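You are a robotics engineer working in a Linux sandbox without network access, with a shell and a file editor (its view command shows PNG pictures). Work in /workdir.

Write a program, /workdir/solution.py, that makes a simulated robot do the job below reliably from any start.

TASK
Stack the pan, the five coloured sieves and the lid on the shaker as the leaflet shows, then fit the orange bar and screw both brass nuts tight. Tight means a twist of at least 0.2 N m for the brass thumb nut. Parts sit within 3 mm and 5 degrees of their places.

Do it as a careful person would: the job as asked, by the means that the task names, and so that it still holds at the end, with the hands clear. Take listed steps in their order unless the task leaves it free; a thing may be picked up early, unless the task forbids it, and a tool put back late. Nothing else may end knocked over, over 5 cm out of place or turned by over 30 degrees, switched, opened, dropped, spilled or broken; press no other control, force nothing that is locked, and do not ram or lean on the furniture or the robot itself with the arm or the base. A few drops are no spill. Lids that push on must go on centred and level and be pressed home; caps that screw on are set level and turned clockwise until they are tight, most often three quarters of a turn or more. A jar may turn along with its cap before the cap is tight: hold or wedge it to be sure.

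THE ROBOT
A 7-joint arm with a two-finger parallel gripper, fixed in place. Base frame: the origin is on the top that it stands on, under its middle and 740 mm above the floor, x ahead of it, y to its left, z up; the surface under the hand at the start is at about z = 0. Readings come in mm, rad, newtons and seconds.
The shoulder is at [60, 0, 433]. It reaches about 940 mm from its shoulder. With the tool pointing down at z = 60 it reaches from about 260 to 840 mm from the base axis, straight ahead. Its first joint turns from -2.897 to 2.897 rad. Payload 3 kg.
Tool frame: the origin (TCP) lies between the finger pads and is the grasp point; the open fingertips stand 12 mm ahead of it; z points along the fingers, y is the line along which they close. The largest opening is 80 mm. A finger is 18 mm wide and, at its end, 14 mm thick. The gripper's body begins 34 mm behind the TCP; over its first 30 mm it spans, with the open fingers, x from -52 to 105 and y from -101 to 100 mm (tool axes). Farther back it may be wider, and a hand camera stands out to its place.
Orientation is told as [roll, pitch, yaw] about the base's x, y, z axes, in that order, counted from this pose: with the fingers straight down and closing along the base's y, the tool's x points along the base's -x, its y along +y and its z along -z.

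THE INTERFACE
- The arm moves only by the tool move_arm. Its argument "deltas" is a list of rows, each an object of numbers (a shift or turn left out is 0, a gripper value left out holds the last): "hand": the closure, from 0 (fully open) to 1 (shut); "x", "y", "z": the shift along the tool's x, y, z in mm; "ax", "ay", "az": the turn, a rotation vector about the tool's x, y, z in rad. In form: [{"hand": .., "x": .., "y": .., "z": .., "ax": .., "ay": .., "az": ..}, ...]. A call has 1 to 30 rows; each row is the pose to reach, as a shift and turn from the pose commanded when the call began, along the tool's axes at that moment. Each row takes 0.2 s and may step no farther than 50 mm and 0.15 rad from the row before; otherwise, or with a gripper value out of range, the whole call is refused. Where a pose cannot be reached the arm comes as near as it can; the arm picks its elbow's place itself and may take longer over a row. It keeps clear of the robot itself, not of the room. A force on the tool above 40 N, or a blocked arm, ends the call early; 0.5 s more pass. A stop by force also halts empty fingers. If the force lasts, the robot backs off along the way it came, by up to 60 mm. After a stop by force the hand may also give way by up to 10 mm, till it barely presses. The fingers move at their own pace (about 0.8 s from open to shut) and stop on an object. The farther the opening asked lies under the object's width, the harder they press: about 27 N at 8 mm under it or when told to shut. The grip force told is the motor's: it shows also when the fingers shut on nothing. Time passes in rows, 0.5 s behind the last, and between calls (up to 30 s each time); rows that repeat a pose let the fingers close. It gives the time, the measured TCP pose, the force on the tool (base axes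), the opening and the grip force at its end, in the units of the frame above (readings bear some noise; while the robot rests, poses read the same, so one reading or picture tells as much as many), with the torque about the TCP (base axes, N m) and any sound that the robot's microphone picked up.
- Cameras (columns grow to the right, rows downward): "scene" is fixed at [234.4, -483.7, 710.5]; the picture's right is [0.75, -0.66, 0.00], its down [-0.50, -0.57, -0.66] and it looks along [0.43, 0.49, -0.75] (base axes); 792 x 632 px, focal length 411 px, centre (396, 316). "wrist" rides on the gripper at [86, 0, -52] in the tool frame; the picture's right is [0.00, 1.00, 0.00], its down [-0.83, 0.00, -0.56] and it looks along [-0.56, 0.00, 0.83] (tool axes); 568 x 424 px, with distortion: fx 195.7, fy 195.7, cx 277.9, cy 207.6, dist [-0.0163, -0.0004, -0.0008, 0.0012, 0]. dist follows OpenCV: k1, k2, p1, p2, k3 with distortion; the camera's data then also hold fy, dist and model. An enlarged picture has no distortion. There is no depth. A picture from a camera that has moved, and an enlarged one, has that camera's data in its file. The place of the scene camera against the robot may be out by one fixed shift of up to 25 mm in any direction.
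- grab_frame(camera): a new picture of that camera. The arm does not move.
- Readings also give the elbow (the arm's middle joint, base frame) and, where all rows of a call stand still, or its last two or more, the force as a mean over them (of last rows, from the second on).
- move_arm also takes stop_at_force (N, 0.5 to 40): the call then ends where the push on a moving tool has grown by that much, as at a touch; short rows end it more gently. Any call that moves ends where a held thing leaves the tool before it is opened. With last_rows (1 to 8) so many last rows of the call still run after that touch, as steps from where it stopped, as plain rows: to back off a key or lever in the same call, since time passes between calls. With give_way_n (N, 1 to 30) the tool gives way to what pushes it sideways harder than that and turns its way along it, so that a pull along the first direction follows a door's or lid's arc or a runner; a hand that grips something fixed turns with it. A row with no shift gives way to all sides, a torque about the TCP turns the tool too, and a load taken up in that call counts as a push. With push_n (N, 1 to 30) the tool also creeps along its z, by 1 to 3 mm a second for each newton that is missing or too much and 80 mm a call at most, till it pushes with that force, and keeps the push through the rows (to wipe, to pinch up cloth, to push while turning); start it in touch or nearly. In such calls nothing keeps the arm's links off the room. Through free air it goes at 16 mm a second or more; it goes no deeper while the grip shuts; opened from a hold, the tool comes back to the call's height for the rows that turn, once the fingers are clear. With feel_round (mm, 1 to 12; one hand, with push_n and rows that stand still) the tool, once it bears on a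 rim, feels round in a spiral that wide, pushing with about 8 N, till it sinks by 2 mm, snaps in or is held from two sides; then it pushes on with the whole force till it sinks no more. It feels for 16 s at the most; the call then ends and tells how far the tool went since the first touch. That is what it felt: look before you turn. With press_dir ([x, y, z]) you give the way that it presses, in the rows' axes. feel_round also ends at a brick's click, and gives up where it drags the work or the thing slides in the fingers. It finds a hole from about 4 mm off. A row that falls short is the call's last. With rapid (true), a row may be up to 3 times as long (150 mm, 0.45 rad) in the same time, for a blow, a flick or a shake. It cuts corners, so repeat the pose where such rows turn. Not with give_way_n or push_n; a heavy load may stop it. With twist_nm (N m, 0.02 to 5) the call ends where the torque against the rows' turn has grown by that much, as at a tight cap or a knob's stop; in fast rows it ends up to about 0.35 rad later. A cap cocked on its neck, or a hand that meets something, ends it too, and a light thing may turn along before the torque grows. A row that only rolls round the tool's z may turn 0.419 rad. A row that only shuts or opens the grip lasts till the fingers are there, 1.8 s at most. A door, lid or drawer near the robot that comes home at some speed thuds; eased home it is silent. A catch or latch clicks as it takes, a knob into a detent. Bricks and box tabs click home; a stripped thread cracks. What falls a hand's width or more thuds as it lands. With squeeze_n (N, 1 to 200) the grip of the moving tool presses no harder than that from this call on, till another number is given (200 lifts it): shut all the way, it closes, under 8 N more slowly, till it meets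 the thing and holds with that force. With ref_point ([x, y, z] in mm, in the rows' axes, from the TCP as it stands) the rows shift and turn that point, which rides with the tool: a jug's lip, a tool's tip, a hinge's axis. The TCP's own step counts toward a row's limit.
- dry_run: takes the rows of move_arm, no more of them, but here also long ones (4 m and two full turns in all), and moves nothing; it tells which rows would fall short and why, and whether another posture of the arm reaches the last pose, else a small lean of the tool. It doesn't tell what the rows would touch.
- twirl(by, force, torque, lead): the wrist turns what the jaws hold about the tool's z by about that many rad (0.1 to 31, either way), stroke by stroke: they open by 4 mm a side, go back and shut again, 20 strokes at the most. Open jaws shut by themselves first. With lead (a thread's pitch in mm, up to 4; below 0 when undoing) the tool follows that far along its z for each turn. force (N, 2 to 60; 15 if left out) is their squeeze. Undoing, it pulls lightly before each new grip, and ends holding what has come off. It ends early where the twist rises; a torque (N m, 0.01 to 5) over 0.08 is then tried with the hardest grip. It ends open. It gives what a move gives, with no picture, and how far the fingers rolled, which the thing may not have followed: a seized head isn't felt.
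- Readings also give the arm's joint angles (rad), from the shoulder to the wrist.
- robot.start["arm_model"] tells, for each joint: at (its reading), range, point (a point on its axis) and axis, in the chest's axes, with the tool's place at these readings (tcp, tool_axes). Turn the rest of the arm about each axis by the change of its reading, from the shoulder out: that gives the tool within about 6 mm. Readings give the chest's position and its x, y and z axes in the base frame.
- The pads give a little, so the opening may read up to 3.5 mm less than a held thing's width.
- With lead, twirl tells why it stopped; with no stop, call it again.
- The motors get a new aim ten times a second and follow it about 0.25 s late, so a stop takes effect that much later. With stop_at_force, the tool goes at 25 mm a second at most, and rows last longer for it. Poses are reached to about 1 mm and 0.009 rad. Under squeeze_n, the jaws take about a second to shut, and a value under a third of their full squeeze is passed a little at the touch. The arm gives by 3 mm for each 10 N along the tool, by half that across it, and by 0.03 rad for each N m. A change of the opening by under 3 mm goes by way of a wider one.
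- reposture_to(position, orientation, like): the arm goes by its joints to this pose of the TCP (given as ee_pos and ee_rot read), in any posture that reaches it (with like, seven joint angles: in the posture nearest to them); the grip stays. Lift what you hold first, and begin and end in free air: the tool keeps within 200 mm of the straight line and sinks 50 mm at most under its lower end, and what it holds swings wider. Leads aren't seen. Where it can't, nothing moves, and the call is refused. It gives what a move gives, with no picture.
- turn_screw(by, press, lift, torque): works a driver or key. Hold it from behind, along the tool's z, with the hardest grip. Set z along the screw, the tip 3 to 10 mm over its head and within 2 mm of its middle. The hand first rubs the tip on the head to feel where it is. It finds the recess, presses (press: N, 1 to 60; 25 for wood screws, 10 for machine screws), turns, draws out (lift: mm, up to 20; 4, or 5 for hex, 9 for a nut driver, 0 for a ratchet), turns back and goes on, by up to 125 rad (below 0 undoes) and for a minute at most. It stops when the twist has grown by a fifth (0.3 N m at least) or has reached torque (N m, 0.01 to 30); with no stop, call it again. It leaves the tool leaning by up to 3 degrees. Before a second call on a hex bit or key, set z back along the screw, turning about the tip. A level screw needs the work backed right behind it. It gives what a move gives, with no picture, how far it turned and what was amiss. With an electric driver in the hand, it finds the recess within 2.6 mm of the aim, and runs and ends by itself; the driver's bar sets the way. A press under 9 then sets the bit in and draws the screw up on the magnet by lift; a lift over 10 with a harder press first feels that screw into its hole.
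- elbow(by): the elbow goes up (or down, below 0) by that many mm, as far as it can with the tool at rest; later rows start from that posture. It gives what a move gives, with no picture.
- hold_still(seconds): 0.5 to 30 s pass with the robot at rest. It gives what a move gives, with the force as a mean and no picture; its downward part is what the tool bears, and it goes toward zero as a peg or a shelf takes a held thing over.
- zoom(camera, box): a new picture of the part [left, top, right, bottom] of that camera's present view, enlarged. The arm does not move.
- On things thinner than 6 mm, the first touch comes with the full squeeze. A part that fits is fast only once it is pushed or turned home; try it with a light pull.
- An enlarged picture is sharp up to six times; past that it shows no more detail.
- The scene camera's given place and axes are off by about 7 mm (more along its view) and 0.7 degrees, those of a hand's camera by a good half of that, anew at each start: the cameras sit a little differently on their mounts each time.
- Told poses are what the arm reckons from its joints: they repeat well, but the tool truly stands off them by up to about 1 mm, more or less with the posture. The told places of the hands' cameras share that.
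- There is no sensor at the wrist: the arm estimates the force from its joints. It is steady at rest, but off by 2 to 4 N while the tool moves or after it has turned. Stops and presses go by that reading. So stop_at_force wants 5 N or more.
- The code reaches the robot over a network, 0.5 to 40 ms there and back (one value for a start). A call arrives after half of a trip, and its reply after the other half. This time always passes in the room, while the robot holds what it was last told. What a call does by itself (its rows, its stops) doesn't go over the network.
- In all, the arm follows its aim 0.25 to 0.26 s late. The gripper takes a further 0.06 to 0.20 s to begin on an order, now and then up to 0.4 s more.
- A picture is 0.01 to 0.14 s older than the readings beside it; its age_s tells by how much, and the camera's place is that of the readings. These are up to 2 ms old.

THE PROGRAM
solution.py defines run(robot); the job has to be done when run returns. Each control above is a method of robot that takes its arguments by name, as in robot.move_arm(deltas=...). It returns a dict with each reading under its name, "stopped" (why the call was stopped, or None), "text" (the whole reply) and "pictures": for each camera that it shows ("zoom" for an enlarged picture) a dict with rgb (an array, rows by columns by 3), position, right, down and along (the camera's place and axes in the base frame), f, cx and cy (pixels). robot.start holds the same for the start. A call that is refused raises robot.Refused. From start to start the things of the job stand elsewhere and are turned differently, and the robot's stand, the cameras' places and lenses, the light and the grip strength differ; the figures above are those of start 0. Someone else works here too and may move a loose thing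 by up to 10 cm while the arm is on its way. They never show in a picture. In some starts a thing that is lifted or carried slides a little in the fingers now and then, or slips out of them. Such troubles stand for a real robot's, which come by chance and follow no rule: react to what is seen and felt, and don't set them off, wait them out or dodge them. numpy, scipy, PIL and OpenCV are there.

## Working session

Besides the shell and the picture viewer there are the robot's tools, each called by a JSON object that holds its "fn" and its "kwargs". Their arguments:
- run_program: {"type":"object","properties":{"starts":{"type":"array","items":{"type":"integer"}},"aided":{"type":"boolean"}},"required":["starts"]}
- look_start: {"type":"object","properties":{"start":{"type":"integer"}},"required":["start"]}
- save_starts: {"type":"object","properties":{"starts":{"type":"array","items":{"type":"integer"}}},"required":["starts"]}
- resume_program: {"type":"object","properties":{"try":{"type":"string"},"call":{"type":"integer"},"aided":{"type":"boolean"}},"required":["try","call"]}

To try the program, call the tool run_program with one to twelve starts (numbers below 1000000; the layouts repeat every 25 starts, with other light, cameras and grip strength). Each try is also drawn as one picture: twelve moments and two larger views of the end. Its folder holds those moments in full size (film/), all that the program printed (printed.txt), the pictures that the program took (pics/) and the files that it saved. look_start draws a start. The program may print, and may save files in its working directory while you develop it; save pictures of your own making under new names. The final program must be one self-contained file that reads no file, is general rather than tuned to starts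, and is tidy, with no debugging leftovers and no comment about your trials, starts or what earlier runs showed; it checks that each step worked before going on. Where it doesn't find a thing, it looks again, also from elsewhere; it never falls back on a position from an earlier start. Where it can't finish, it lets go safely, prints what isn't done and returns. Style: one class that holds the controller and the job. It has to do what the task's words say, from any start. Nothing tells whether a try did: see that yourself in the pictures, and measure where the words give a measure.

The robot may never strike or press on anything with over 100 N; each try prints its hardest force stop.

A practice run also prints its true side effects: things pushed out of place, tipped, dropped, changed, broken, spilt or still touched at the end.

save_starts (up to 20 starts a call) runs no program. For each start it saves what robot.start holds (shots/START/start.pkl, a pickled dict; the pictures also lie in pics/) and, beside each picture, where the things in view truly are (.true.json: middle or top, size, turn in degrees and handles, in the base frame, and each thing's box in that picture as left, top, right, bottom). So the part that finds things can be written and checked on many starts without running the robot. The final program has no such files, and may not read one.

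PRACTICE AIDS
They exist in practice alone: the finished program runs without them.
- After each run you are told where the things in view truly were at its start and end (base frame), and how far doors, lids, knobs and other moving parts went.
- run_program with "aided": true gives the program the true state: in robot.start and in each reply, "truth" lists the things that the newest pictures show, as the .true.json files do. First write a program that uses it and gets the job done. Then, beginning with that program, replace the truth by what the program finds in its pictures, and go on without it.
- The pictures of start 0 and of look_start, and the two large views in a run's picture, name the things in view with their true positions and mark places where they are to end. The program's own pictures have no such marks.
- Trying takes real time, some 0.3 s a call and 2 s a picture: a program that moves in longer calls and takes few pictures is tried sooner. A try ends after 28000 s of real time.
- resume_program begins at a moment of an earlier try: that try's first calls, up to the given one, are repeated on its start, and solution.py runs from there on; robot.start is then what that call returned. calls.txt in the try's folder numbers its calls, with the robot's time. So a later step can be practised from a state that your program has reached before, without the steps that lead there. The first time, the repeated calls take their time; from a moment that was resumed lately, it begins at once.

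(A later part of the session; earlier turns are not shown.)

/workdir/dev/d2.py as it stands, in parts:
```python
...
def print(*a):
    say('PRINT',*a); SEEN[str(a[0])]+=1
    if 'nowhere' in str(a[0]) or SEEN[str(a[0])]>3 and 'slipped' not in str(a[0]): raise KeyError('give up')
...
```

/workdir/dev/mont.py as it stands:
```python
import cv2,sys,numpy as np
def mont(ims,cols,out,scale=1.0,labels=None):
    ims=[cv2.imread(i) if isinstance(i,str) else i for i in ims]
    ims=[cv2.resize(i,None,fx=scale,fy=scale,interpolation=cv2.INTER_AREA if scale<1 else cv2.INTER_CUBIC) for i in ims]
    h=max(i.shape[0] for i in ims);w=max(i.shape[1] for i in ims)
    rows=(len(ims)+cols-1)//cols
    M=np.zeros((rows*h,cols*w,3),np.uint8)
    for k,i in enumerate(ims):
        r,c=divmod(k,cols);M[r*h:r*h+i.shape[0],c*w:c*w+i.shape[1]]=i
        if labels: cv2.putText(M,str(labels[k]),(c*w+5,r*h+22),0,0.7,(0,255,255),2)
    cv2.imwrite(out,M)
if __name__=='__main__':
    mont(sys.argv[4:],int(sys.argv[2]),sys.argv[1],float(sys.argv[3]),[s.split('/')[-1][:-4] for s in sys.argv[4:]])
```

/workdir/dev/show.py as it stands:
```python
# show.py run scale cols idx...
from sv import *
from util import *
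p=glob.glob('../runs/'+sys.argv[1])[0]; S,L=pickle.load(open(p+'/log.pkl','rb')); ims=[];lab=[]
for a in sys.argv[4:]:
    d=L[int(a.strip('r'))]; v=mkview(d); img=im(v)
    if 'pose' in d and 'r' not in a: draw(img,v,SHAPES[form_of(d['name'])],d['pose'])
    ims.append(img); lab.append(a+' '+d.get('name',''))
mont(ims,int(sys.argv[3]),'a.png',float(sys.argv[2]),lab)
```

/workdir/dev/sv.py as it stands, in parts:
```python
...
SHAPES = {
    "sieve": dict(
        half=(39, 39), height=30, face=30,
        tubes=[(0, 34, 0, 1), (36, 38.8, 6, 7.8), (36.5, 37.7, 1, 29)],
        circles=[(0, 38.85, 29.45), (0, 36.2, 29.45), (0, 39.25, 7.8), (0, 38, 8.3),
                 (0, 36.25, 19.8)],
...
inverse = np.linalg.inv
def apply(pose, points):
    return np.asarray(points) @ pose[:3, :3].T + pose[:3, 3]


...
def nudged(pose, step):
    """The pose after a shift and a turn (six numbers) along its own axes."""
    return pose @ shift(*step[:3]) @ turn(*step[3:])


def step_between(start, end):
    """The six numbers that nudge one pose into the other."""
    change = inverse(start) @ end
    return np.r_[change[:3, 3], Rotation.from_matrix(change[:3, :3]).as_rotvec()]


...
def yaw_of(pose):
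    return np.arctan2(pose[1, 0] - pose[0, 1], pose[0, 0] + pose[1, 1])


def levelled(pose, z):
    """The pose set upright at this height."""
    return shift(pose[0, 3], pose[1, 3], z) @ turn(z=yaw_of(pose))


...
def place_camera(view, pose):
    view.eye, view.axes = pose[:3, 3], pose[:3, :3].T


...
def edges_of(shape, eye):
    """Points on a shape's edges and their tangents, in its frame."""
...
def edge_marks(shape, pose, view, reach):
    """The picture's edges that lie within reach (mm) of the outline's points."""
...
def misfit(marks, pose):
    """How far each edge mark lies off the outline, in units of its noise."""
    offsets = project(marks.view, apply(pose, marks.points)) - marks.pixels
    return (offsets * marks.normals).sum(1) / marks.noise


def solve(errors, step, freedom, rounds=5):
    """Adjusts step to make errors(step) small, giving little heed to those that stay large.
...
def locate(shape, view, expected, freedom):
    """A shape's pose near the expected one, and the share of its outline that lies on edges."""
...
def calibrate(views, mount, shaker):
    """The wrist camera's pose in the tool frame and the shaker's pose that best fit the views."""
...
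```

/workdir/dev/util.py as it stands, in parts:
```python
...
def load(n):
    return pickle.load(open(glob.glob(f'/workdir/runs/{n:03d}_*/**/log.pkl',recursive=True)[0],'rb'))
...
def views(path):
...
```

{"fn": "run_program", "kwargs": {"starts": [5,14,2,19,15,18]}}

```text
start 5: the program ran to its end; ended at 68 s after 51 calls; force stops 0; side effects: none; picture: runs/027_start5/film.png
truly, at the start (base frame, mm): sieve pan middle [750.0, 258.0, 15.0], turned 9.0 degrees; blue sieve middle [233.0, 109.0, 15.0], turned -36.0 degrees; green sieve middle [576.0, 79.0, 15.0], turned 68.0 degrees; yellow sieve middle [324.0, 335.0, 15.0], turned 124.0 degrees; red sieve middle [432.0, 17.0, 15.0], turned -89.0 degrees; black sieve middle [203.0, 266.0, 15.0], turned -89.0 degrees; sieve lid middle [627.0, 220.0, 14.0], turned 17.0 degrees; clamp bar middle [478.0, 345.0, 6.0], turned -36.0 degrees; brass thumb nut middle [766.0, 23.0, 7.0], turned 129.0 degrees; brass thumb nut middle [723.0, 373.0, 7.0], turned -150.0 degrees; sieve leaflet middle [478.0, 526.0, 133.0], turned 1.0 degrees
truly, at the end (base frame, mm): sieve pan middle [750.0, 258.0, 15.0], turned 9.0 degrees; blue sieve middle [233.0, 109.0, 15.0], turned -36.0 degrees; green sieve middle [576.0, 79.0, 15.0], turned 68.0 degrees; yellow sieve middle [324.0, 335.0, 15.0], turned 124.0 degrees; red sieve middle [432.0, 17.0, 15.0], turned -89.0 degrees; black sieve middle [203.0, 266.0, 15.0], turned -89.0 degrees; sieve lid middle [627.0, 220.0, 14.0], turned 17.0 degrees; clamp bar middle [478.0, 345.0, 6.0], turned -36.0 degrees; brass thumb nut middle [766.0, 23.0, 7.0], turned 129.0 degrees; brass thumb nut middle [723.0, 373.0, 7.0], turned -150.0 degrees; bearing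 bar middle [827.0, 215.0, 15.0], turned 0.0 degrees

start 14: the program ran to its end; ended at 65 s after 50 calls; force stops 0; side effects: none; picture: runs/027_start14/film.png
truly, at the start (base frame, mm): sieve pan middle [326.0, -735.0, 15.0], turned 62.0 degrees; blue sieve middle [12.0, -177.0, 15.0], turned -117.0 degrees; green sieve middle [24.0, -604.0, 15.0], turned -15.0 degrees; yellow sieve middle [216.0, -275.0, 15.0], turned 150.0 degrees; red sieve middle [58.0, -287.0, 15.0], turned -68.0 degrees; black sieve middle [-65.0, -414.0, 15.0], turned 16.0 degrees; sieve lid middle [235.0, -625.0, 14.0], turned -90.0 degrees; clamp bar middle [239.0, -448.0, 6.0], turned -66.0 degrees; brass thumb nut middle [107.0, -645.0, 7.0], turned -167.0 degrees; brass thumb nut middle [-26.0, -791.0, 7.0], turned -84.0 degrees
truly, at the end (base frame, mm): sieve pan middle [326.0, -735.0, 15.0], turned 62.0 degrees; blue sieve middle [12.0, -177.0, 15.0], turned -117.0 degrees; green sieve middle [24.0, -604.0, 15.0], turned -15.0 degrees; yellow sieve middle [216.0, -275.0, 15.0], turned 150.0 degrees; red sieve middle [58.0, -287.0, 15.0], turned -68.0 degrees; black sieve middle [-65.0, -414.0, 15.0], turned 16.0 degrees; sieve lid middle [235.0, -625.0, 14.0], turned -90.0 degrees; clamp bar middle [239.0, -448.0, 6.0], turned -66.0 degrees; brass thumb nut middle [107.0, -645.0, 7.0], turned -167.0 degrees; brass thumb nut middle [-26.0, -791.0, 7.0], turned -84.0 degrees; bearing bar middle [115.0, -827.0, 15.0], turned -90.0 degrees

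start 2: the program ran to its end; ended at 65 s after 51 calls; force stops 0; side effects: none; picture: runs/027_start2/film.png
truly, at the start (base frame, mm): sieve pan middle [740.0, -318.0, 15.0], turned -134.0 degrees; blue sieve middle [225.0, 31.0, 15.0], turned -63.0 degrees; green sieve middle [609.0, -359.0, 15.0], turned -97.0 degrees; yellow sieve middle [442.0, 24.0, 15.0], turned -169.0 degrees; red sieve middle [307.0, -156.0, 15.0], turned -22.0 degrees; black sieve middle [401.0, 179.0, 15.0], turned 12.0 degrees; sieve lid middle [660.0, -220.0, 14.0], turned 114.0 degrees; clamp bar middle [552.0, -99.0, 6.0], turned -45.0 degrees; brass thumb nut middle [474.0, -351.0, 7.0], turned 106.0 degrees; brass thumb nut middle [569.0, -180.0, 7.0], turned 69.0 degrees
truly, at the end (base frame, mm): sieve pan middle [740.0, -318.0, 15.0], turned -134.0 degrees; blue sieve middle [225.0, 31.0, 15.0], turned -63.0 degrees; green sieve middle [609.0, -359.0, 15.0], turned -97.0 degrees; yellow sieve middle [442.0, 24.0, 15.0], turned -169.0 degrees; red sieve middle [307.0, -156.0, 15.0], turned -22.0 degrees; black sieve middle [401.0, 179.0, 15.0], turned 12.0 degrees; sieve lid middle [660.0, -220.0, 14.0], turned 114.0 degrees; clamp bar middle [552.0, -99.0, 6.0], turned -45.0 degrees; brass thumb nut middle [474.0, -351.0, 7.0], turned 106.0 degrees; brass thumb nut middle [569.0, -180.0, 7.0], turned 69.0 degrees; bearing bar middle [737.0, -433.0, 15.0], turned -45.0 degrees

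start 19: the program ran to its end; ended at 79 s after 59 calls; force stops 0; side effects: none; picture: runs/027_start19/film.png
truly, at the start (base frame, mm): sieve pan middle [780.0, -347.0, 15.0], turned -48.0 degrees; blue sieve middle [248.0, -24.0, 15.0], turned -62.0 degrees; green sieve middle [421.0, -413.0, 15.0], turned -117.0 degrees; yellow sieve middle [479.0, -57.0, 15.0], turned -19.0 degrees; red sieve middle [305.0, -283.0, 15.0], turned 169.0 degrees; black sieve middle [351.0, 44.0, 15.0], turned -32.0 degrees; sieve lid middle [711.0, -242.0, 14.0], turned -75.0 degrees; clamp bar middle [468.0, -287.0, 6.0], turned 133.0 degrees; brass thumb nut middle [607.0, -468.0, 7.0], turned -156.0 degrees; brass thumb nut middle [638.0, -413.0, 7.0], turned 12.0 degrees; yellow t-shirt middle [277.0, 234.0, 35.0], its own corners (two of the hem, then the upper outer ends) [[337.0, 288.0, 2.0], [296.0, 221.0, 1.0], [195.0, 292.0, 1.0], [371.0, 225.0, 3.0]], the middle of its top edge [174.0, 206.0, 2.0], 17% lying open
truly, at the end (base frame, mm): sieve pan middle [780.0, -347.0, 15.0], turned -48.0 degrees; blue sieve middle [248.0, -24.0, 15.0], turned -62.0 degrees; green sieve middle [421.0, -413.0, 15.0], turned -117.0 degrees; yellow sieve middle [479.0, -57.0, 15.0], turned -19.0 degrees; red sieve middle [305.0, -283.0, 15.0], turned 169.0 degrees; black sieve middle [351.0, 44.0, 15.0], turned -32.0 degrees; sieve lid middle [711.0, -242.0, 14.0], turned -75.0 degrees; clamp bar middle [468.0, -287.0, 6.0], turned 133.0 degrees; brass thumb nut middle [607.0, -468.0, 7.0], turned -156.0 degrees; brass thumb nut middle [638.0, -413.0, 7.0], turned 12.0 degrees; bearing bar middle [772.0, -468.0, 15.0], turned -45.0 degrees; sieve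 leaflet middle [751.0, -42.0, 133.0], turned -46.0 degrees

start 15: the program ran to its end; ended at 67 s after 51 calls; force stops 0; side effects: none; picture: runs/027_start15/film.png
truly, at the start (base frame, mm): sieve pan middle [757.0, 303.0, 15.0], turned 97.0 degrees; blue sieve middle [277.0, 146.0, 15.0], turned 130.0 degrees; green sieve middle [585.0, 9.0, 15.0], turned 108.0 degrees; yellow sieve middle [318.0, 293.0, 15.0], turned 26.0 degrees; red sieve middle [455.0, 68.0, 15.0], turned -117.0 degrees; black sieve middle [141.0, 243.0, 15.0], turned 10.0 degrees; sieve lid middle [712.0, 104.0, 14.0], turned -72.0 degrees; clamp bar middle [496.0, 344.0, 6.0], turned -20.0 degrees; brass thumb nut middle [667.0, 308.0, 7.0], turned -94.0 degrees; brass thumb nut middle [688.0, 381.0, 7.0], turned 16.0 degrees; sieve leaflet middle [387.0, 533.0, 133.0], turned -4.0 degrees
truly, at the end (base frame, mm): sieve pan middle [757.0, 303.0, 15.0], turned 97.0 degrees; blue sieve middle [277.0, 146.0, 15.0], turned 130.0 degrees; green sieve middle [585.0, 9.0, 15.0], turned 108.0 degrees; yellow sieve middle [318.0, 293.0, 15.0], turned 26.0 degrees; red sieve middle [455.0, 68.0, 15.0], turned -117.0 degrees; black sieve middle [141.0, 243.0, 15.0], turned 10.0 degrees; sieve lid middle [712.0, 104.0, 14.0], turned -72.0 degrees; clamp bar middle [496.0, 344.0, 6.0], turned -20.0 degrees; brass thumb nut middle [667.0, 308.0, 7.0], turned -94.0 degrees; brass thumb nut middle [688.0, 381.0, 7.0], turned 16.0 degrees; bearing bar middle [827.0, 215.0, 15.0], turned 0.0 degrees

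start 18: the program ran to its end; ended at 65 s after 51 calls; force stops 0; side effects: none; picture: runs/027_start18/film.png
truly, at the start (base frame, mm): sieve pan middle [741.0, 333.0, 15.0], turned 144.0 degrees; blue sieve middle [277.0, 144.0, 15.0], turned -51.0 degrees; green sieve middle [637.0, -4.0, 15.0], turned -62.0 degrees; yellow sieve middle [340.0, 340.0, 15.0], turned -140.0 degrees; red sieve middle [484.0, 35.0, 15.0], turned 163.0 degrees; black sieve middle [160.0, 388.0, 15.0], turned -24.0 degrees; sieve lid middle [650.0, 211.0, 14.0], turned -177.0 degrees; clamp bar middle [577.0, 342.0, 6.0], turned 174.0 degrees; brass thumb nut middle [610.0, 113.0, 7.0], turned 162.0 degrees; brass thumb nut middle [758.0, 69.0, 7.0], turned -175.0 degrees; sieve leaflet middle [505.0, 532.0, 133.0], turned 0.0 degrees
truly, at the end (base frame, mm): sieve pan middle [741.0, 333.0, 15.0], turned 144.0 degrees; blue sieve middle [277.0, 144.0, 15.0], turned -51.0 degrees; green sieve middle [637.0, -4.0, 15.0], turned -62.0 degrees; yellow sieve middle [340.0, 340.0, 15.0], turned -140.0 degrees; red sieve middle [484.0, 35.0, 15.0], turned 163.0 degrees; black sieve middle [160.0, 388.0, 15.0], turned -24.0 degrees; sieve lid middle [650.0, 211.0, 14.0], turned -177.0 degrees; clamp bar middle [577.0, 342.0, 6.0], turned 174.0 degrees; brass thumb nut middle [610.0, 113.0, 7.0], turned 162.0 degrees; brass thumb nut middle [758.0, 69.0, 7.0], turned -175.0 degrees; bearing bar middle [827.0, 215.0, 15.0], turned 0.0 degrees
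```

```bash
cd /workdir/dev && cat ../runs/027_*/out.txt | grep -v ' plan ' ; python3 show.py '027_start5' 0.55 5 0 1 2 3 4 5 6 7 8 9 10 11 12 13 14 20 21 22 23 24
```

```text
  51.7   posture off [ 0.  0. 16. 17.  5.  5.  0.] [ 0.04  0.05 -0.05 -0.   -0.09  0.01  0.06]
  65.5 END real 60 shaker [ 104.03 -459.47] -90.0
  51.5   posture off [ 0.  0. 12. 13.  4.  4.  1.] [ 0.03  0.04 -0.04  0.   -0.06  0.    0.04]
  51.5   route 0.2s (0.0,-160.0,130.0|z 0.000,0.000,-1.0|x -90)
  66.8 END real 68 shaker [460.13 204.22] -0.15
  49.7   posture off [ 0.  0. 12. 13.  4.  4.  0.] [ 0.03  0.04 -0.03  0.   -0.05 -0.    0.04]
  49.7   route 0.2s (0.0,-160.0,130.0|z 0.000,0.000,-1.0|x -90)
  64.5 END real 59 shaker [460.23 205.91] -0.18
  10.9 PRINT there is no clear way for the arm
  51.7   route 0.2s (74.2,0.7,320.0|z -0.342,-0.188,-0.9|x -151)
  56.4   route 0.2s (-0.0,-0.0,320.0|z -0.000,-0.000,-1.0|x -117)
  78.6 END real 83 shaker [ 505.7  -215.63] -45.17
  50.0   posture off [ 0.  0. 15. 16.  5.  5.  1.] [ 0.04  0.04 -0.05  0.   -0.06 -0.    0.05]
  50.0   route 0.3s (0.0,-160.0,130.0|z 0.000,0.000,-1.0|x -90)
  65.0 END real 65 shaker [ 470.26 -180.66] -44.84
  52.4   posture off [ 0.  0. 12. 12.  4.  4.  0.] [ 0.04  0.04 -0.04  0.   -0.05 -0.    0.03]
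  52.4   route 0.2s (0.0,-160.0,130.0|z 0.000,0.000,-1.0|x -90)
  67.6 END real 67 shaker [459.22 206.17] -0.21
```

View /workdir/dev/a.png

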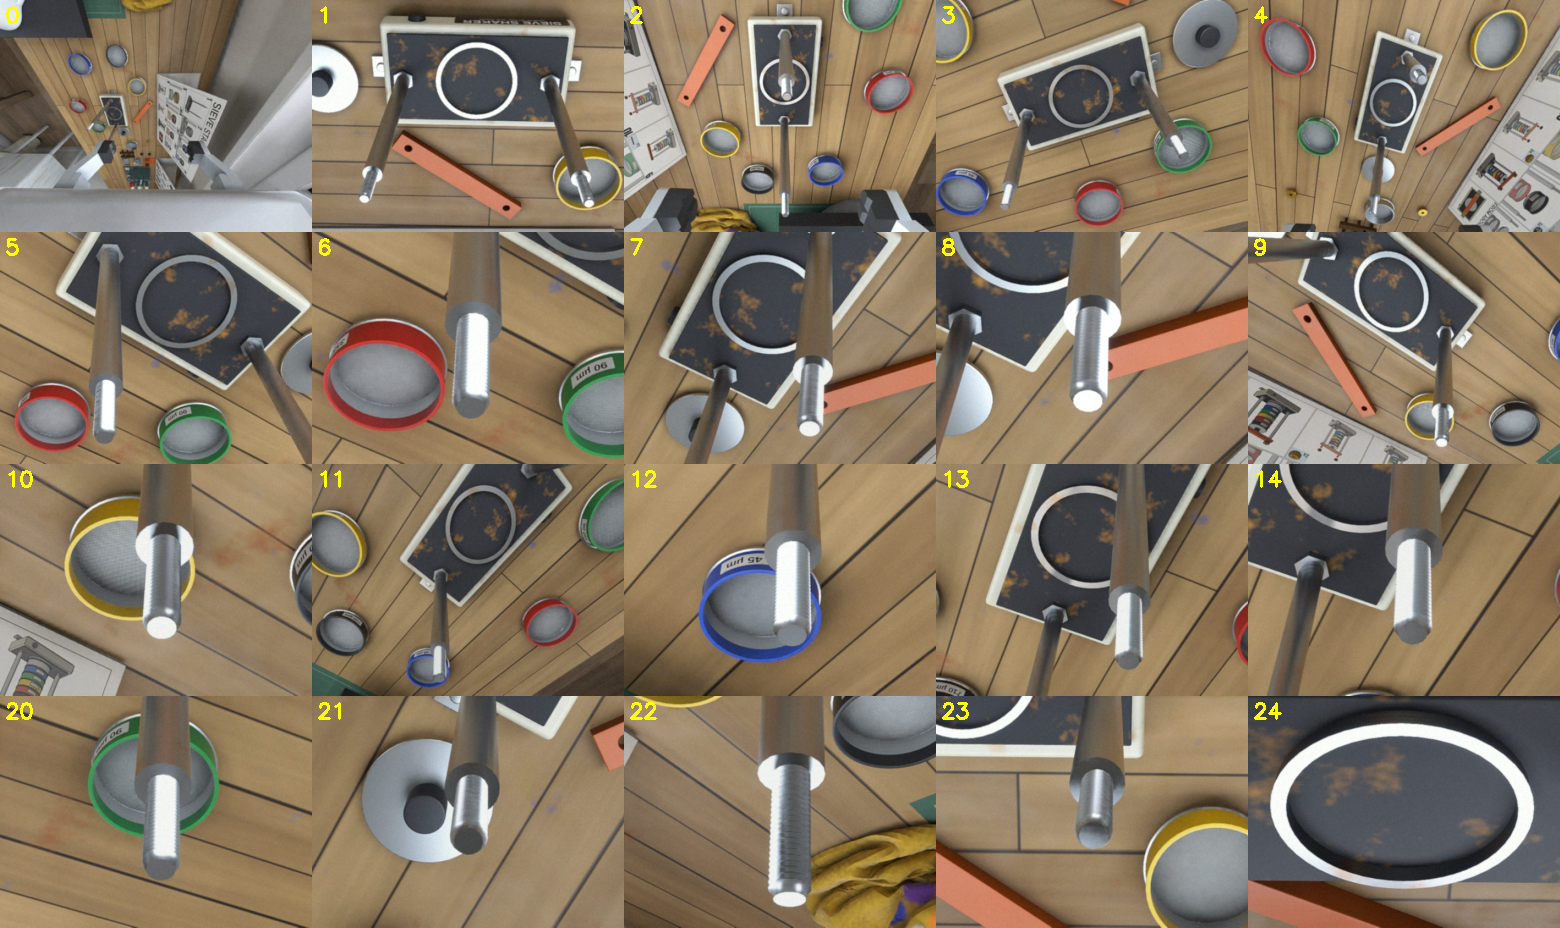

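```bash
cd /workdir/dev && cat > t16.py <<'EOF'
import sv
from sv import *
from util import *
SH=SHAPES['shaker']
SH['circles']+=[(x,7,208) for x in (-74,74)]
def stud(x): return dict(circles=[(x,3,237.4),(x,7,208)],posts=[(x,6.9,185,205),(x,3.97,212,234)])
RING=dict(SH,frames=[],posts=[],circles=SH['circles'][:2])
def resid(vs,S,M):
    out=[]
    for v in vs:
        place_camera(v,v.tool@M)
        p,q=locate(RING if v.kind=='low' else stud(v.x),v,S,(4,4,1e-3,1e-6,1e-6,1e-6))
        out.append(np.r_[step_between(S,p)[:2],q])
    return np.array(out)
for st in sys.argv[1:]:
    p='../runs/027_start'+st; S,V=views(p); state=pickle.load(open(p+'/state.pkl','rb')); M=state['mount']; T=state['told_mount']
    K={k:[v for v in V[1:] if v.kind==k and 'seek_shaker' not in v.tag] for k in('old','wide','close','lean','low')}
    print('==',st,len(K['old']))
    for name,vs in (('old',None),('wide',K['wide']),('old+wide',K['old']+K['wide']),('wide+close',K['wide']+K['close']),('all',sum(K.values(),[]))):
        if vs is None: m,s=M,S
        else:
            for v in vs: place_camera(v,v.tool@M)
            m,s=calibrate(vs,M,S)
        tl=step_between(levelled(s,0),s); s=levelled(s,0)
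        print(f'{name:11s} mount',step_between(T,m)*[1,1,1,1e3,1e3,1e3],'shaker',s[:2,3],np.degrees(yaw_of(s)).round(2),'tilt',tl[2:5]*[1,1e3,1e3])
        for k in('close','lean','low'):
            r=resid(K[k],s,m); print('     ',k,' '.join(f'({a:.1f},{b:.1f})'+('?' if q<.55 else '') for a,b,q in r),end='')
        print()
EOF
(python3 t16.py 5 14 2 > /tmp/a.txt & python3 t16.py 19 15 18 > /tmp/b.txt; wait; cat /tmp/a.txt /tmp/b.txt)
```

```text
== 5 4
old         mount [ 2.21 -0.99 -7.74 -1.33 -0.83 -4.01] shaker [459.22 206.17] -0.21 tilt [0. 0. 0.]
      close (0.5,-0.9) (0.0,-1.7) (1.0,-2.3) (1.2,-1.2) (1.2,-1.0) (1.0,-1.5) (0.2,-1.0) (0.8,-0.6)      lean (-0.1,-0.7) (0.7,-1.8) (0.6,-1.8)      low (-0.1,-0.4)? (1.0,-2.1)?
wide        mount [  2.03  -1.69  -9.9   -7.31  -0.67 -11.03] shaker [459.93 205.31] 0.06 tilt [-0.01  1.86  0.03]
      close (-0.0,-0.3) (-0.1,-0.3) (0.0,-0.5) (0.0,-0.3) (-0.0,-0.6) (0.2,-0.4) (0.1,-0.4) (0.1,-0.5)      lean (-0.2,0.3) (-0.1,-0.3) (-0.1,0.2)      low (0.3,-3.5) (0.6,-0.2)
old+wide    mount [  1.81  -1.34  -9.34  -5.45   0.55 -11.83] shaker [459.82 205.39] 0.07 tilt [-0.01  2.03  0.28]
      close (0.1,-0.3) (0.1,-0.4) (0.1,-0.5) (0.1,-0.4) (0.0,-0.7) (0.3,-0.4) (0.2,-0.5) (0.2,-0.6)      lean (-0.1,0.1) (-0.1,-0.2) (-0.0,0.0)      low (0.4,-3.9) (0.6,-0.7)
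wide+close  mount [  1.98  -1.66  -9.83  -7.11  -0.43 -10.94] shaker [459.97 205.35] 0.03 tilt [-0.01  1.97 -0.11]
      close (-0.1,-0.3) (-0.1,-0.4) (0.0,-0.6) (-0.0,-0.4) (-0.1,-0.6) (0.1,-0.4) (0.1,-0.4) (0.0,-0.5)      lean (-0.2,0.2) (-0.1,-0.3) (-0.2,0.1)      low (0.3,-3.6) (0.6,-0.3)
all         mount [  1.9   -1.65  -9.35  -6.3   -0.12 -11.06] shaker [459.93 205.38] 0.02 tilt [-0.22  1.91 -0.06]
      close (-0.1,-0.2) (-0.3,-0.6) (0.2,-0.8) (0.2,-0.3) (0.1,-0.5) (0.3,-0.6) (-0.1,-0.5) (-0.0,-0.3)      lean (-0.4,0.1) (0.1,-0.5) (-0.1,-0.2)      low (0.3,-4.1) (0.6,-0.5)?
== 14 4
old         mount [-3.71 -4.19  1.72 -0.21  3.84 -2.45] shaker [ 104.03 -459.47] -90.0 tilt [0. 0. 0.]
      close (0.1,0.8) (0.1,0.4) (0.3,0.2) (0.9,0.9) (0.6,0.6) (0.2,0.1) (0.1,0.1) (-0.3,0.4)      lean (0.3,-0.0) (1.0,0.1) (0.4,0.2)      low (0.9,-3.1)? (-1.2,1.0)?
wide        mount [-3.38 -4.73  0.43 -3.9   2.62 -0.27] shaker [ 104.32 -459.35] -90.07 tilt [-0.   -0.54  1.03]
      close (0.4,0.1) (0.4,0.2) (0.2,0.1) (0.8,0.3) (0.4,0.2) (0.1,0.2) (0.4,0.1) (0.0,-0.0)      lean (0.7,0.1) (1.1,-0.5) (0.4,0.2)      low (0.3,-2.4) (0.1,1.4)?
old+wide    mount [-3.42 -4.08  1.39 -0.28  2.88 -0.97] shaker [ 104.21 -459.4 ] -90.07 tilt [-0.01 -1.11  0.9 ]
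      close (0.4,0.2) (0.4,0.3) (0.2,0.2) (0.7,0.4) (0.4,0.3) (0.1,0.3) (0.4,0.2) (-0.1,0.0)      lean (0.6,0.1) (0.8,-0.1) (0.3,0.2)      low (0.3,-2.8)? (0.1,0.6)?
wide+close  mount [-3.38 -4.75  0.39 -3.95  2.55 -0.18] shaker [ 104.38 -459.42] -90.08 tilt [-0.   -0.27  0.82]
      close (0.4,0.1) (0.4,0.1) (0.2,0.0) (0.7,0.2) (0.3,0.1) (0.1,0.1) (0.3,0.1) (-0.1,-0.1)      lean (0.7,0.0) (1.0,-0.5) (0.3,0.2)      low (0.3,-2.5) (-0.0,1.4)?
all         mount [-3.36 -4.23  1.64 -0.25  2.66 -0.98] shaker [ 104.29 -459.49] -90.08 tilt [-0.31 -0.59  0.66]
      close (0.3,0.4) (0.0,0.2) (0.1,-0.2) (0.9,0.4) (0.6,0.3) (0.0,-0.1) (0.0,0.2) (-0.1,0.3)      lean (0.2,-0.1) (0.9,-0.4) (0.2,-0.2)      low (0.8,-3.3)? (-0.9,0.8)?
== 2 4
old         mount [ 0.38  2.44 -0.7  -7.09  3.48 -8.2 ] shaker [ 470.26 -180.66] -44.84 tilt [0. 0. 0.]
      close (-0.6,0.8) (-0.5,-0.2) (0.6,0.0) (0.3,1.0) (0.6,0.4) (0.4,-0.8) (-0.4,-0.7) (-0.6,0.4)      lean (-0.3,-0.7) (1.2,-0.1)? (0.2,-0.0)      low (0.7,-3.4)? (0.4,1.3)?
wide        mount [ 1.23  2.36 -2.47 -9.82 -0.15 -4.2 ] shaker [ 470.34 -180.72] -45.06 tilt [-0.01 -0.41 -0.36]
      close (-0.1,-0.0) (-0.1,0.1) (-0.1,0.2) (-0.2,0.1) (-0.1,0.2) (-0.1,-0.0) (0.1,0.1) (-0.2,0.1)      lean (0.1,0.2) (0.5,-0.5) (-0.1,0.5)      low (-0.1,-2.0) (-0.2,1.5)
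old+wide    mount [ 1.1   2.93 -1.33 -6.35  0.63 -4.63] shaker [ 470.34 -180.68] -45.04 tilt [-0.   -0.31 -0.36]
      close (-0.1,-0.0) (-0.0,0.1) (-0.0,0.2) (-0.1,0.1) (-0.1,0.1) (-0.1,-0.1) (0.1,-0.0) (-0.2,0.0)      lean (-0.0,0.0) (0.3,-0.3) (-0.1,0.3)      low (-0.1,-2.6) (-0.3,0.5)?
wide+close  mount [ 1.29  2.38 -2.37 -9.55 -0.37 -4.21] shaker [ 470.3 -180.7] -45.07 tilt [-0.01 -0.48 -0.22]
      close (-0.1,0.0) (-0.1,0.1) (-0.1,0.2) (-0.1,0.1) (-0.0,0.2) (-0.1,-0.0) (0.1,0.1) (-0.1,0.1)      lean (0.1,0.2) (0.5,-0.5) (-0.1,0.4)      low (-0.0,-2.0) (-0.1,1.5)
all         mount [ 1.18  2.74 -1.07 -6.43  0.29 -4.52] shaker [ 470.33 -180.62] -45.06 tilt [-0.33 -0.08 -0.18]
      close (-0.2,0.2) (-0.3,-0.1) (0.1,-0.1) (0.2,0.2) (0.3,0.2) (-0.0,-0.4) (-0.2,-0.1) (-0.2,0.3)      lean (-0.2,-0.1) (0.6,-0.6) (-0.1,-0.1)      low (0.1,-3.0)? (0.6,0.8)?
== 19 6
old         mount [-3.37  3.   -5.64 -8.21 -3.4   0.66] shaker [ 505.7  -215.63] -45.17 tilt [0. 0. 0.]
      close (-0.3,0.4) (-0.6,-0.4) (0.2,-1.0) (0.5,-0.2) (0.7,0.1) (0.3,-0.4) (-0.3,-0.1) (0.3,0.8)      lean (-0.3,0.0) (0.9,-1.0) (0.1,-0.6)      low (1.1,-3.7)? (1.4,0.6)?
wide        mount [ -3.81   2.81  -7.37 -12.04  -1.73  -2.09] shaker [ 505.66 -215.7 ] -45.02 tilt [-0.01 -0.03  0.39]
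      close (-0.1,0.0) (0.1,0.0) (0.1,0.0) (-0.2,-0.1) (0.0,-0.1) (0.2,0.1) (0.3,-0.2) (0.2,0.1)      lean (0.4,0.2) (0.6,-0.3) (0.2,0.5)      low (0.3,-2.1) (0.0,1.1)
old+wide    mount [-3.8   3.47 -6.27 -7.8  -1.58 -2.13] shaker [ 505.66 -215.74] -45.01 tilt [-0.01 -0.34  0.28]
      close (-0.2,0.1) (0.0,0.0) (0.1,0.0) (-0.2,-0.0) (0.0,-0.0) (0.2,0.1) (0.3,-0.2) (0.2,0.1)      lean (0.2,0.2) (0.4,-0.1) (0.1,0.3)      low (0.3,-2.7)? (0.0,0.2)?
wide+close  mount [ -3.77   2.83  -7.27 -11.68  -1.76  -2.18] shaker [ 505.71 -215.73] -45.03 tilt [-0.01  0.1   0.19]
      close (-0.2,0.0) (-0.0,-0.0) (-0.0,-0.1) (-0.2,-0.1) (0.0,-0.1) (0.1,0.1) (0.2,-0.2) (0.2,0.1)      lean (0.2,0.3) (0.6,-0.4) (0.1,0.4)      low (0.2,-2.2) (-0.0,1.0)
all         mount [-3.74  3.17 -6.01 -8.05 -1.9  -1.72] shaker [ 505.71 -215.73] -45.03 tilt [-0.47 -0.07  0.2 ]
      close (-0.4,0.4) (-0.4,-0.2) (0.2,-0.4) (0.1,0.1) (0.3,0.1) (0.3,-0.3) (-0.1,-0.3) (0.1,0.5)      lean (-0.2,-0.0) (0.7,-0.5) (0.1,-0.1)      low (0.3,-3.2)? (0.5,0.3)?
== 15 4
old         mount [ 3.69  3.51 -3.05 -3.41 -4.06  6.21] shaker [460.13 204.22] -0.15 tilt [0. 0. 0.]
      close (-0.5,0.9) (-0.9,-0.3) (0.4,-0.8) (0.4,0.8) (0.7,0.8) (0.3,-0.4) (-0.9,0.2) (-0.5,1.4)      lean (-0.5,0.2) (0.9,-0.7)? (-0.0,-0.6)      low (0.2,-3.2)? (-0.8,1.2)?
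wide        mount [ 3.52  3.8  -4.44 -5.42 -2.94  3.66] shaker [460.23 204.21] 0.0 tilt [ 0.   -1.26 -0.58]
      close (-0.1,0.2) (-0.1,0.4) (-0.2,0.3) (-0.4,0.5) (-0.2,0.2) (-0.2,0.3) (-0.1,0.4) (-0.3,0.3)      lean (0.3,0.5) (0.1,0.1) (-0.2,0.6)      low (-0.4,-1.6) (-0.1,1.3)
old+wide    mount [ 3.6   4.29 -3.59 -2.17 -3.53  4.51] shaker [460.16 204.21] -0.01 tilt [ 0.   -1.3  -0.42]
      close (-0.0,0.3) (-0.1,0.3) (-0.1,0.2) (-0.3,0.4) (-0.1,0.3) (-0.1,0.3) (-0.0,0.4) (-0.2,0.4)      lean (0.2,0.4) (0.0,0.2) (-0.1,0.4)      low (-0.3,-2.1) (0.0,0.6)?
wide+close  mount [ 3.53  3.8  -4.42 -5.23 -3.02  3.64] shaker [460.18 204.21] 0.0 tilt [ 0.   -1.37 -0.54]
      close (-0.0,0.2) (-0.1,0.4) (-0.2,0.2) (-0.3,0.5) (-0.1,0.3) (-0.1,0.3) (-0.0,0.4) (-0.2,0.4)      lean (0.3,0.5) (0.2,0.1) (-0.1,0.5)      low (-0.4,-1.6) (-0.0,1.3)
all         mount [ 3.6   4.05 -3.36 -2.43 -3.53  4.27] shaker [460.13 204.24] -0.01 tilt [-0.33 -1.23 -0.36]
      close (-0.2,0.5) (-0.3,0.2) (0.0,-0.1) (-0.1,0.6) (0.2,0.3) (0.0,0.0) (-0.3,0.2) (-0.3,0.6)      lean (-0.0,0.3) (0.3,-0.1) (-0.1,0.1)      low (-0.3,-2.5)? (-0.2,0.5)?
== 18 4
old         mount [-3.69  2.45  0.43  2.17 -2.91  4.76] shaker [460.23 205.91] -0.18 tilt [0. 0. 0.]
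      close (0.1,-0.7) (-0.1,-1.0) (0.4,-1.1) (0.5,0.0) (0.5,-0.2) (0.4,-0.7) (-0.6,-0.6) (-0.3,0.1)      lean (-0.4,-0.5) (1.3,-1.9) (0.2,-1.3)      low (0.8,-4.1)? (-0.3,-0.1)?
wide        mount [-3.72  2.48 -0.58 -0.14 -2.7   1.33] shaker [460.41 205.68] -0.02 tilt [-0.    1.67 -0.48]
      close (0.2,-0.7) (0.2,-0.3) (-0.2,-0.2) (-0.2,0.0) (-0.2,-0.5) (-0.1,-0.2) (-0.3,-0.3) (-0.3,-0.3)      lean (-0.1,0.0) (0.2,-0.8) (-0.1,-0.3)      low (0.2,-2.8) (0.1,0.5)?
old+wide    mount [-3.85  2.93  0.03  2.71 -1.76  0.83] shaker [460.28 205.87] 0.01 tilt [-0.    2.24 -0.22]
      close (0.3,-0.9) (0.3,-0.4) (-0.1,-0.3) (-0.0,-0.1) (-0.1,-0.7) (0.0,-0.4) (-0.1,-0.5) (-0.1,-0.5)      lean (-0.1,-0.3) (0.2,-0.8) (0.0,-0.5)      low (0.3,-3.3) (0.1,-0.3)?
wide+close  mount [-3.69  2.5  -0.42  0.37 -2.85  1.46] shaker [460.39 205.64] -0.01 tilt [-0.    1.28 -0.38]
      close (0.2,-0.6) (0.1,-0.2) (-0.1,-0.2) (-0.1,0.1) (-0.1,-0.4) (-0.1,-0.2) (-0.3,-0.3) (-0.3,-0.2)      lean (-0.2,0.0) (0.3,-0.8) (-0.1,-0.3)      low (0.2,-3.0) (0.2,0.4)?
all         mount [-3.82  2.7  -0.04  2.18 -2.02  1.22] shaker [460.3  205.77] 0.02 tilt [-0.18  1.76 -0.21]
      close (0.2,-0.6) (0.1,-0.4) (0.0,-0.4) (0.1,0.1) (0.0,-0.5) (0.1,-0.5) (-0.3,-0.5) (-0.2,-0.3)      lean (-0.2,-0.3) (0.4,-0.9) (-0.0,-0.5)      low (0.3,-3.4) (0.1,-0.1)?
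```

```bash
cd /workdir/dev && cat > t17.py <<'EOF'
import sv
from sv import *
from util import *
from scipy.optimize import least_squares
names='ro ri rz fx fy fz X tr tz sr sz pr qr'.split()
D0=np.array([41,36,42,87.3,46.2,36,74,3,237.2,7,208,6.9,3.97])
def model(D):
    ro,ri,rz,fx,fy,fz,X,tr,tz,sr,sz,pr,qr=D
    return dict(boxes=[(fx-.5,fy-.5,fz-1)],tubes=[(ri+.3,ro-.3,36,rz-.5)],frames=[(fx,fy,fz)],circles=[(0,ro,rz),(0,ri,rz)]+[(x,r,z) for x in(-X,X) for r,z in((tr,tz),(sr,sz))],
      posts=[(x,r,a,b) for x in(-X,X) for r,a,b in((pr,150,203),(qr,214,234))])
def pts(D,eye):
    m=model(D); fx,fy,fz=m['frames'][0]; m['frames']=[(87.3,46.2,fz)]
    p,t=edges_of(m,eye); i=abs(p[:,2]-fz)<1e-9; p[i]*=[fx/87.3,fy/46.2,1]; return p,t
def marks(D,S,v,reach):
    mk=edge_marks(model(np.r_[D[:3],87.3,46.2,D[5:]]),S,v,reach)
    if mk is None or len(mk.points)<5: return None
    eye=apply(inverse(S),v.eye); p,_=pts(np.r_[D[:3],87.3,46.2,D[5:]],eye); idx=cdist(mk.points,p).argmin(1)
    P=pts(D,eye)[0][idx]; mk.J=np.array([(pts(D+1e-3*e,eye)[0][idx]-P)*1e3 for e in np.eye(len(D))]); mk.P=P; mk.D=D.copy(); return mk
R=[]
for st in '5 14 2 19 15 18'.split():
    p='../runs/027_start'+st; S,V=views(p); state=pickle.load(open(p+'/state.pkl','rb')); M=state['mount']; T=state['told_mount']
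    V=[v for v in V if 'seek_shaker' not in v.tag]
    for v in V: place_camera(v,v.tool@M)
    M,S=calibrate([v for v in V if v.kind in('old','wide')],M,S)
    R.append(SimpleNamespace(V=V,M=M,S=S,T=T))
D=D0.copy()
for it,reach in enumerate((1.5,1.2,.8,.7)):
    for r in R:
        for v in r.V: place_camera(v,v.tool@r.M)
        r.mk=[m for m in (marks(D,r.S,v,reach) for v in r.V) if m]
    def err_r(r,Dn,x):
        M=nudged(r.M,x[:6]); S=nudged(r.S,x[6:]); out=[]
        for m in r.mk:
            place_camera(m.view,m.view.tool@M); m.points=m.P+np.tensordot(Dn-m.D,m.J,1); out.append(misfit(m,S))
        return np.concatenate(out)
    n=len(D); x=np.zeros(n+12*len(R))
    for k in range(5):
        H=np.zeros((len(x),)*2); g=np.zeros(len(x))
        for i,r in enumerate(R):
            ix=np.r_[np.arange(n),n+12*i+np.arange(12)]; y=x[ix]; f=lambda y:err_r(r,D+y[:n],y[n:]); e=f(y)
            J=np.array([(f(y+1e-5*u)-e)/1e-5 for u in np.eye(len(y))]); w=1/(1+e**2)
            H[np.ix_(ix,ix)]+=(J*w)@J.T; g[ix]+=(J*w)@e
            j=n+12*i+8; H[j,j]+=100; g[j]+=100*(r.S[2,3]+x[j])
        x-=np.linalg.solve(H+1e-6*np.eye(len(x)),g)
    D=D+x[:n]
    for i,r in enumerate(R): y=x[n+12*i:n+12*i+12]; r.e=err_r(r,D,y); r.M=nudged(r.M,y[:6]); r.S=nudged(r.S,y[6:])
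    print(dict(zip(names,D.round(2).tolist())),[np.median(abs(r.e)).round(2) for r in R])
for r in R:
    print(step_between(r.T,r.M)*[1,1,1,1e3,1e3,1e3],r.S[:3,3],r.S[:2,2]*1e3,np.degrees(yaw_of(r.S)).round(2))
    for k in('old','wide','close','lean','low'):
        o=[]
        for m in r.mk:
            if m.view.kind==k:
                fr=(3,3,3 if k in('old','wide','low') else 1e-3,1e-6,1e-6,1e-6)
                s=solve(lambda t:misfit(m,nudged(r.S,t)),np.zeros(6),fr); o.append('(%.1f,%.1f,%.1f)'%tuple(s[:3]))
        print('    ',k,*o)
EOF
python3 t17.py
```

```text
{'ro': 41.05, 'ri': 36.09, 'rz': 41.19, 'fx': 88.0, 'fy': 46.01, 'fz': 35.2, 'X': 74.0, 'tr': 3.01, 'tz': 237.12, 'sr': 6.99, 'sz': 208.15, 'pr': 6.95, 'qr': 3.96} [np.float64(0.69), np.float64(0.61), np.float64(0.48), np.float64(0.49), np.float64(0.47), np.float64(0.78)]
{'ro': 41.05, 'ri': 36.09, 'rz': 41.11, 'fx': 88.01, 'fy': 46.01, 'fz': 35.1, 'X': 74.0, 'tr': 3.01, 'tz': 237.1, 'sr': 6.99, 'sz': 208.13, 'pr': 6.95, 'qr': 3.96} [np.float64(0.65), np.float64(0.62), np.float64(0.49), np.float64(0.5), np.float64(0.48), np.float64(0.73)]
{'ro': 41.05, 'ri': 36.09, 'rz': 41.1, 'fx': 87.97, 'fy': 46.01, 'fz': 35.06, 'X': 74.0, 'tr': 3.0, 'tz': 237.11, 'sr': 6.99, 'sz': 208.13, 'pr': 6.95, 'qr': 3.97} [np.float64(0.63), np.float64(0.62), np.float64(0.42), np.float64(0.44), np.float64(0.42), np.float64(0.74)]
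{'ro': 41.05, 'ri': 36.1, 'rz': 41.1, 'fx': 87.97, 'fy': 46.03, 'fz': 35.0, 'X': 74.0, 'tr': 3.0, 'tz': 237.11, 'sr': 6.99, 'sz': 208.13, 'pr': 6.95, 'qr': 3.97} [np.float64(0.62), np.float64(0.62), np.float64(0.43), np.float64(0.44), np.float64(0.41), np.float64(0.71)]
[  1.91  -0.64  -8.52  -0.81  -0.19 -10.53] [459.89 205.39   0.16] [ 0.08 -1.86] 0.01
     old (0.0,1.0,0.5) (0.1,0.0,0.0) (-0.8,0.5,0.1) (-0.0,0.4,-0.2)
     wide (-0.0,0.1,-0.0) (0.4,0.0,-0.4) (0.0,-0.3,-0.0) (-0.4,-0.3,-0.6) (0.1,-0.1,0.1) (0.2,-0.2,0.5) (-0.1,-0.1,0.2) (-0.0,-0.0,-0.1)
     close (-0.0,0.1,-0.0) (-0.1,-0.0,0.0) (0.1,-0.2,-0.0) (0.0,0.0,-0.0) (-0.0,-0.1,0.0) (0.2,0.0,0.0) (0.1,0.0,0.0) (0.0,-0.0,0.0)
     lean (-0.3,0.4,-0.0) (-0.3,0.2,0.0) (-0.1,0.2,-0.0)
     low (0.3,-0.6,-0.1) (0.2,-0.5,0.0)
[-3.36 -3.75  1.96  2.79  2.63 -1.42] [ 104.36 -459.47   -0.06] [ 0.22 -0.79] -90.07
     old (0.0,0.0,-0.3) (0.2,-0.1,-0.2) (-0.1,-0.4,-0.2) (-0.0,0.0,0.2)
     wide (0.1,-0.3,-0.4) (-0.0,0.1,0.1) (-0.0,-0.1,-0.0) (0.1,0.1,-0.6) (-0.2,0.1,-0.2) (-0.3,-0.1,0.2) (0.0,-0.1,-0.1) (-0.3,-0.3,0.2)
     close (0.1,0.0,-0.0) (0.1,0.1,-0.0) (-0.1,-0.0,-0.0) (0.4,0.2,-0.0) (-0.0,0.1,-0.0) (-0.2,0.1,-0.0) (0.2,0.0,-0.0) (-0.3,-0.2,0.0)
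     lean (0.2,-0.2,-0.0) (0.4,-0.3,-0.0) (0.1,-0.2,-0.0)
     low (0.1,0.2,-0.1) (-0.0,0.1,0.1)
[ 1.16  3.3  -0.6  -2.99  0.46 -4.79] [ 470.35 -180.65   -0.06] [-0.16  0.32] -45.06
     old (0.2,-0.0,0.1) (-0.1,-0.0,-0.2) (-0.2,-0.0,-0.3) (-0.1,0.1,-0.3)
     wide (-0.0,0.1,0.3) (0.2,0.1,-0.1) (-0.0,0.0,0.0) (0.1,-0.0,0.0) (-0.1,-0.1,-0.3) (-0.0,-0.2,0.1) (0.3,0.1,-0.6) (0.1,-0.2,-0.4)
     close (0.0,-0.1,0.0) (0.1,0.0,0.0) (-0.0,0.1,-0.0) (-0.1,-0.0,0.0) (0.0,0.0,-0.0) (-0.1,-0.1,0.0) (0.2,-0.0,-0.0) (-0.1,0.0,-0.0)
     lean (-0.1,-0.1,-0.0) (0.2,-0.2,-0.0) (-0.0,-0.0,-0.0)
     low (-0.1,0.3,-0.1) (-0.1,0.1,-0.1)
[-3.76  3.63 -5.61 -5.03 -1.72 -2.31] [ 505.72 -215.75   -0.27] [ 0.19 -0.02] -45.02
     old (0.2,-0.1,0.2) (-0.0,0.1,-0.2) (-0.2,0.1,0.5) (-0.1,-0.1,-0.1) (-0.1,0.2,0.0) (0.1,0.0,0.0)
     wide (-0.3,0.4,0.4) (-0.2,-0.0,0.2) (-0.1,-0.1,0.1) (-0.2,-0.2,-0.2) (0.1,-0.0,0.2) (0.2,-0.4,0.6) (0.1,-0.1,0.0) (0.1,0.3,-0.0)
     close (-0.2,0.1,0.0) (-0.0,-0.0,0.0) (-0.0,-0.0,0.0) (-0.2,-0.1,-0.0) (-0.0,-0.1,0.0) (0.1,0.1,0.0) (0.2,-0.2,0.0) (0.1,0.1,-0.0)
     lean (-0.1,0.0,0.0) (0.1,-0.0,-0.0) (0.0,0.0,-0.0)
     low (0.2,-0.1,0.0) (0.0,-0.1,0.1)
[ 3.55  4.71 -2.86  1.14 -3.38  4.32] [460.18 204.25   0.07] [-0.48  1.13] 0.0
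     old (-0.1,0.0,-0.1) (-0.2,-0.2,-0.0) (-0.2,0.0,-0.2) (0.4,0.1,0.1)
     wide (0.2,-0.1,-0.1) (-0.1,-0.1,0.2) (0.0,-0.1,-0.0) (-0.1,0.2,0.0) (0.2,0.0,0.1) (0.1,-0.1,0.1) (0.2,0.0,-0.2) (-0.1,0.0,-0.2)
     close (0.1,-0.1,-0.0) (0.0,0.1,0.0) (-0.1,-0.1,-0.0) (-0.2,0.2,0.0) (0.1,0.0,0.0) (0.0,-0.0,0.0) (0.0,0.1,-0.0) (-0.2,0.1,-0.0)
     lean (0.1,0.0,0.0) (0.0,0.0,-0.0) (0.0,-0.1,0.0)
     low (-0.2,0.5,-0.1) (-0.1,0.1,-0.1)
[-3.72  3.35  0.33  5.9  -2.71  1.32] [460.57 205.58   0.16] [-1.37 -0.83] 0.0
     old (-0.1,0.1,0.5) (-0.0,0.0,-0.1) (-0.6,0.4,-0.4) (0.1,0.2,0.1)
     wide (-0.1,0.0,0.4) (0.3,0.0,0.1) (0.1,-0.1,0.3) (-0.0,0.3,0.0) (0.2,-0.0,0.3) (0.2,-0.5,0.2) (-0.4,0.0,0.1) (-0.3,0.6,0.0)
     close (0.3,-0.4,0.0) (0.4,0.1,0.0) (-0.1,0.2,0.0) (-0.1,0.3,0.0) (0.0,-0.1,0.0) (0.1,-0.0,0.0) (-0.2,-0.0,0.0) (-0.2,0.1,0.0)
     lean (-0.1,0.1,-0.0) (0.1,-0.3,-0.0) (0.0,-0.1,0.0)
     low (0.1,-0.4,0.1) (0.1,-0.2,0.2)
```

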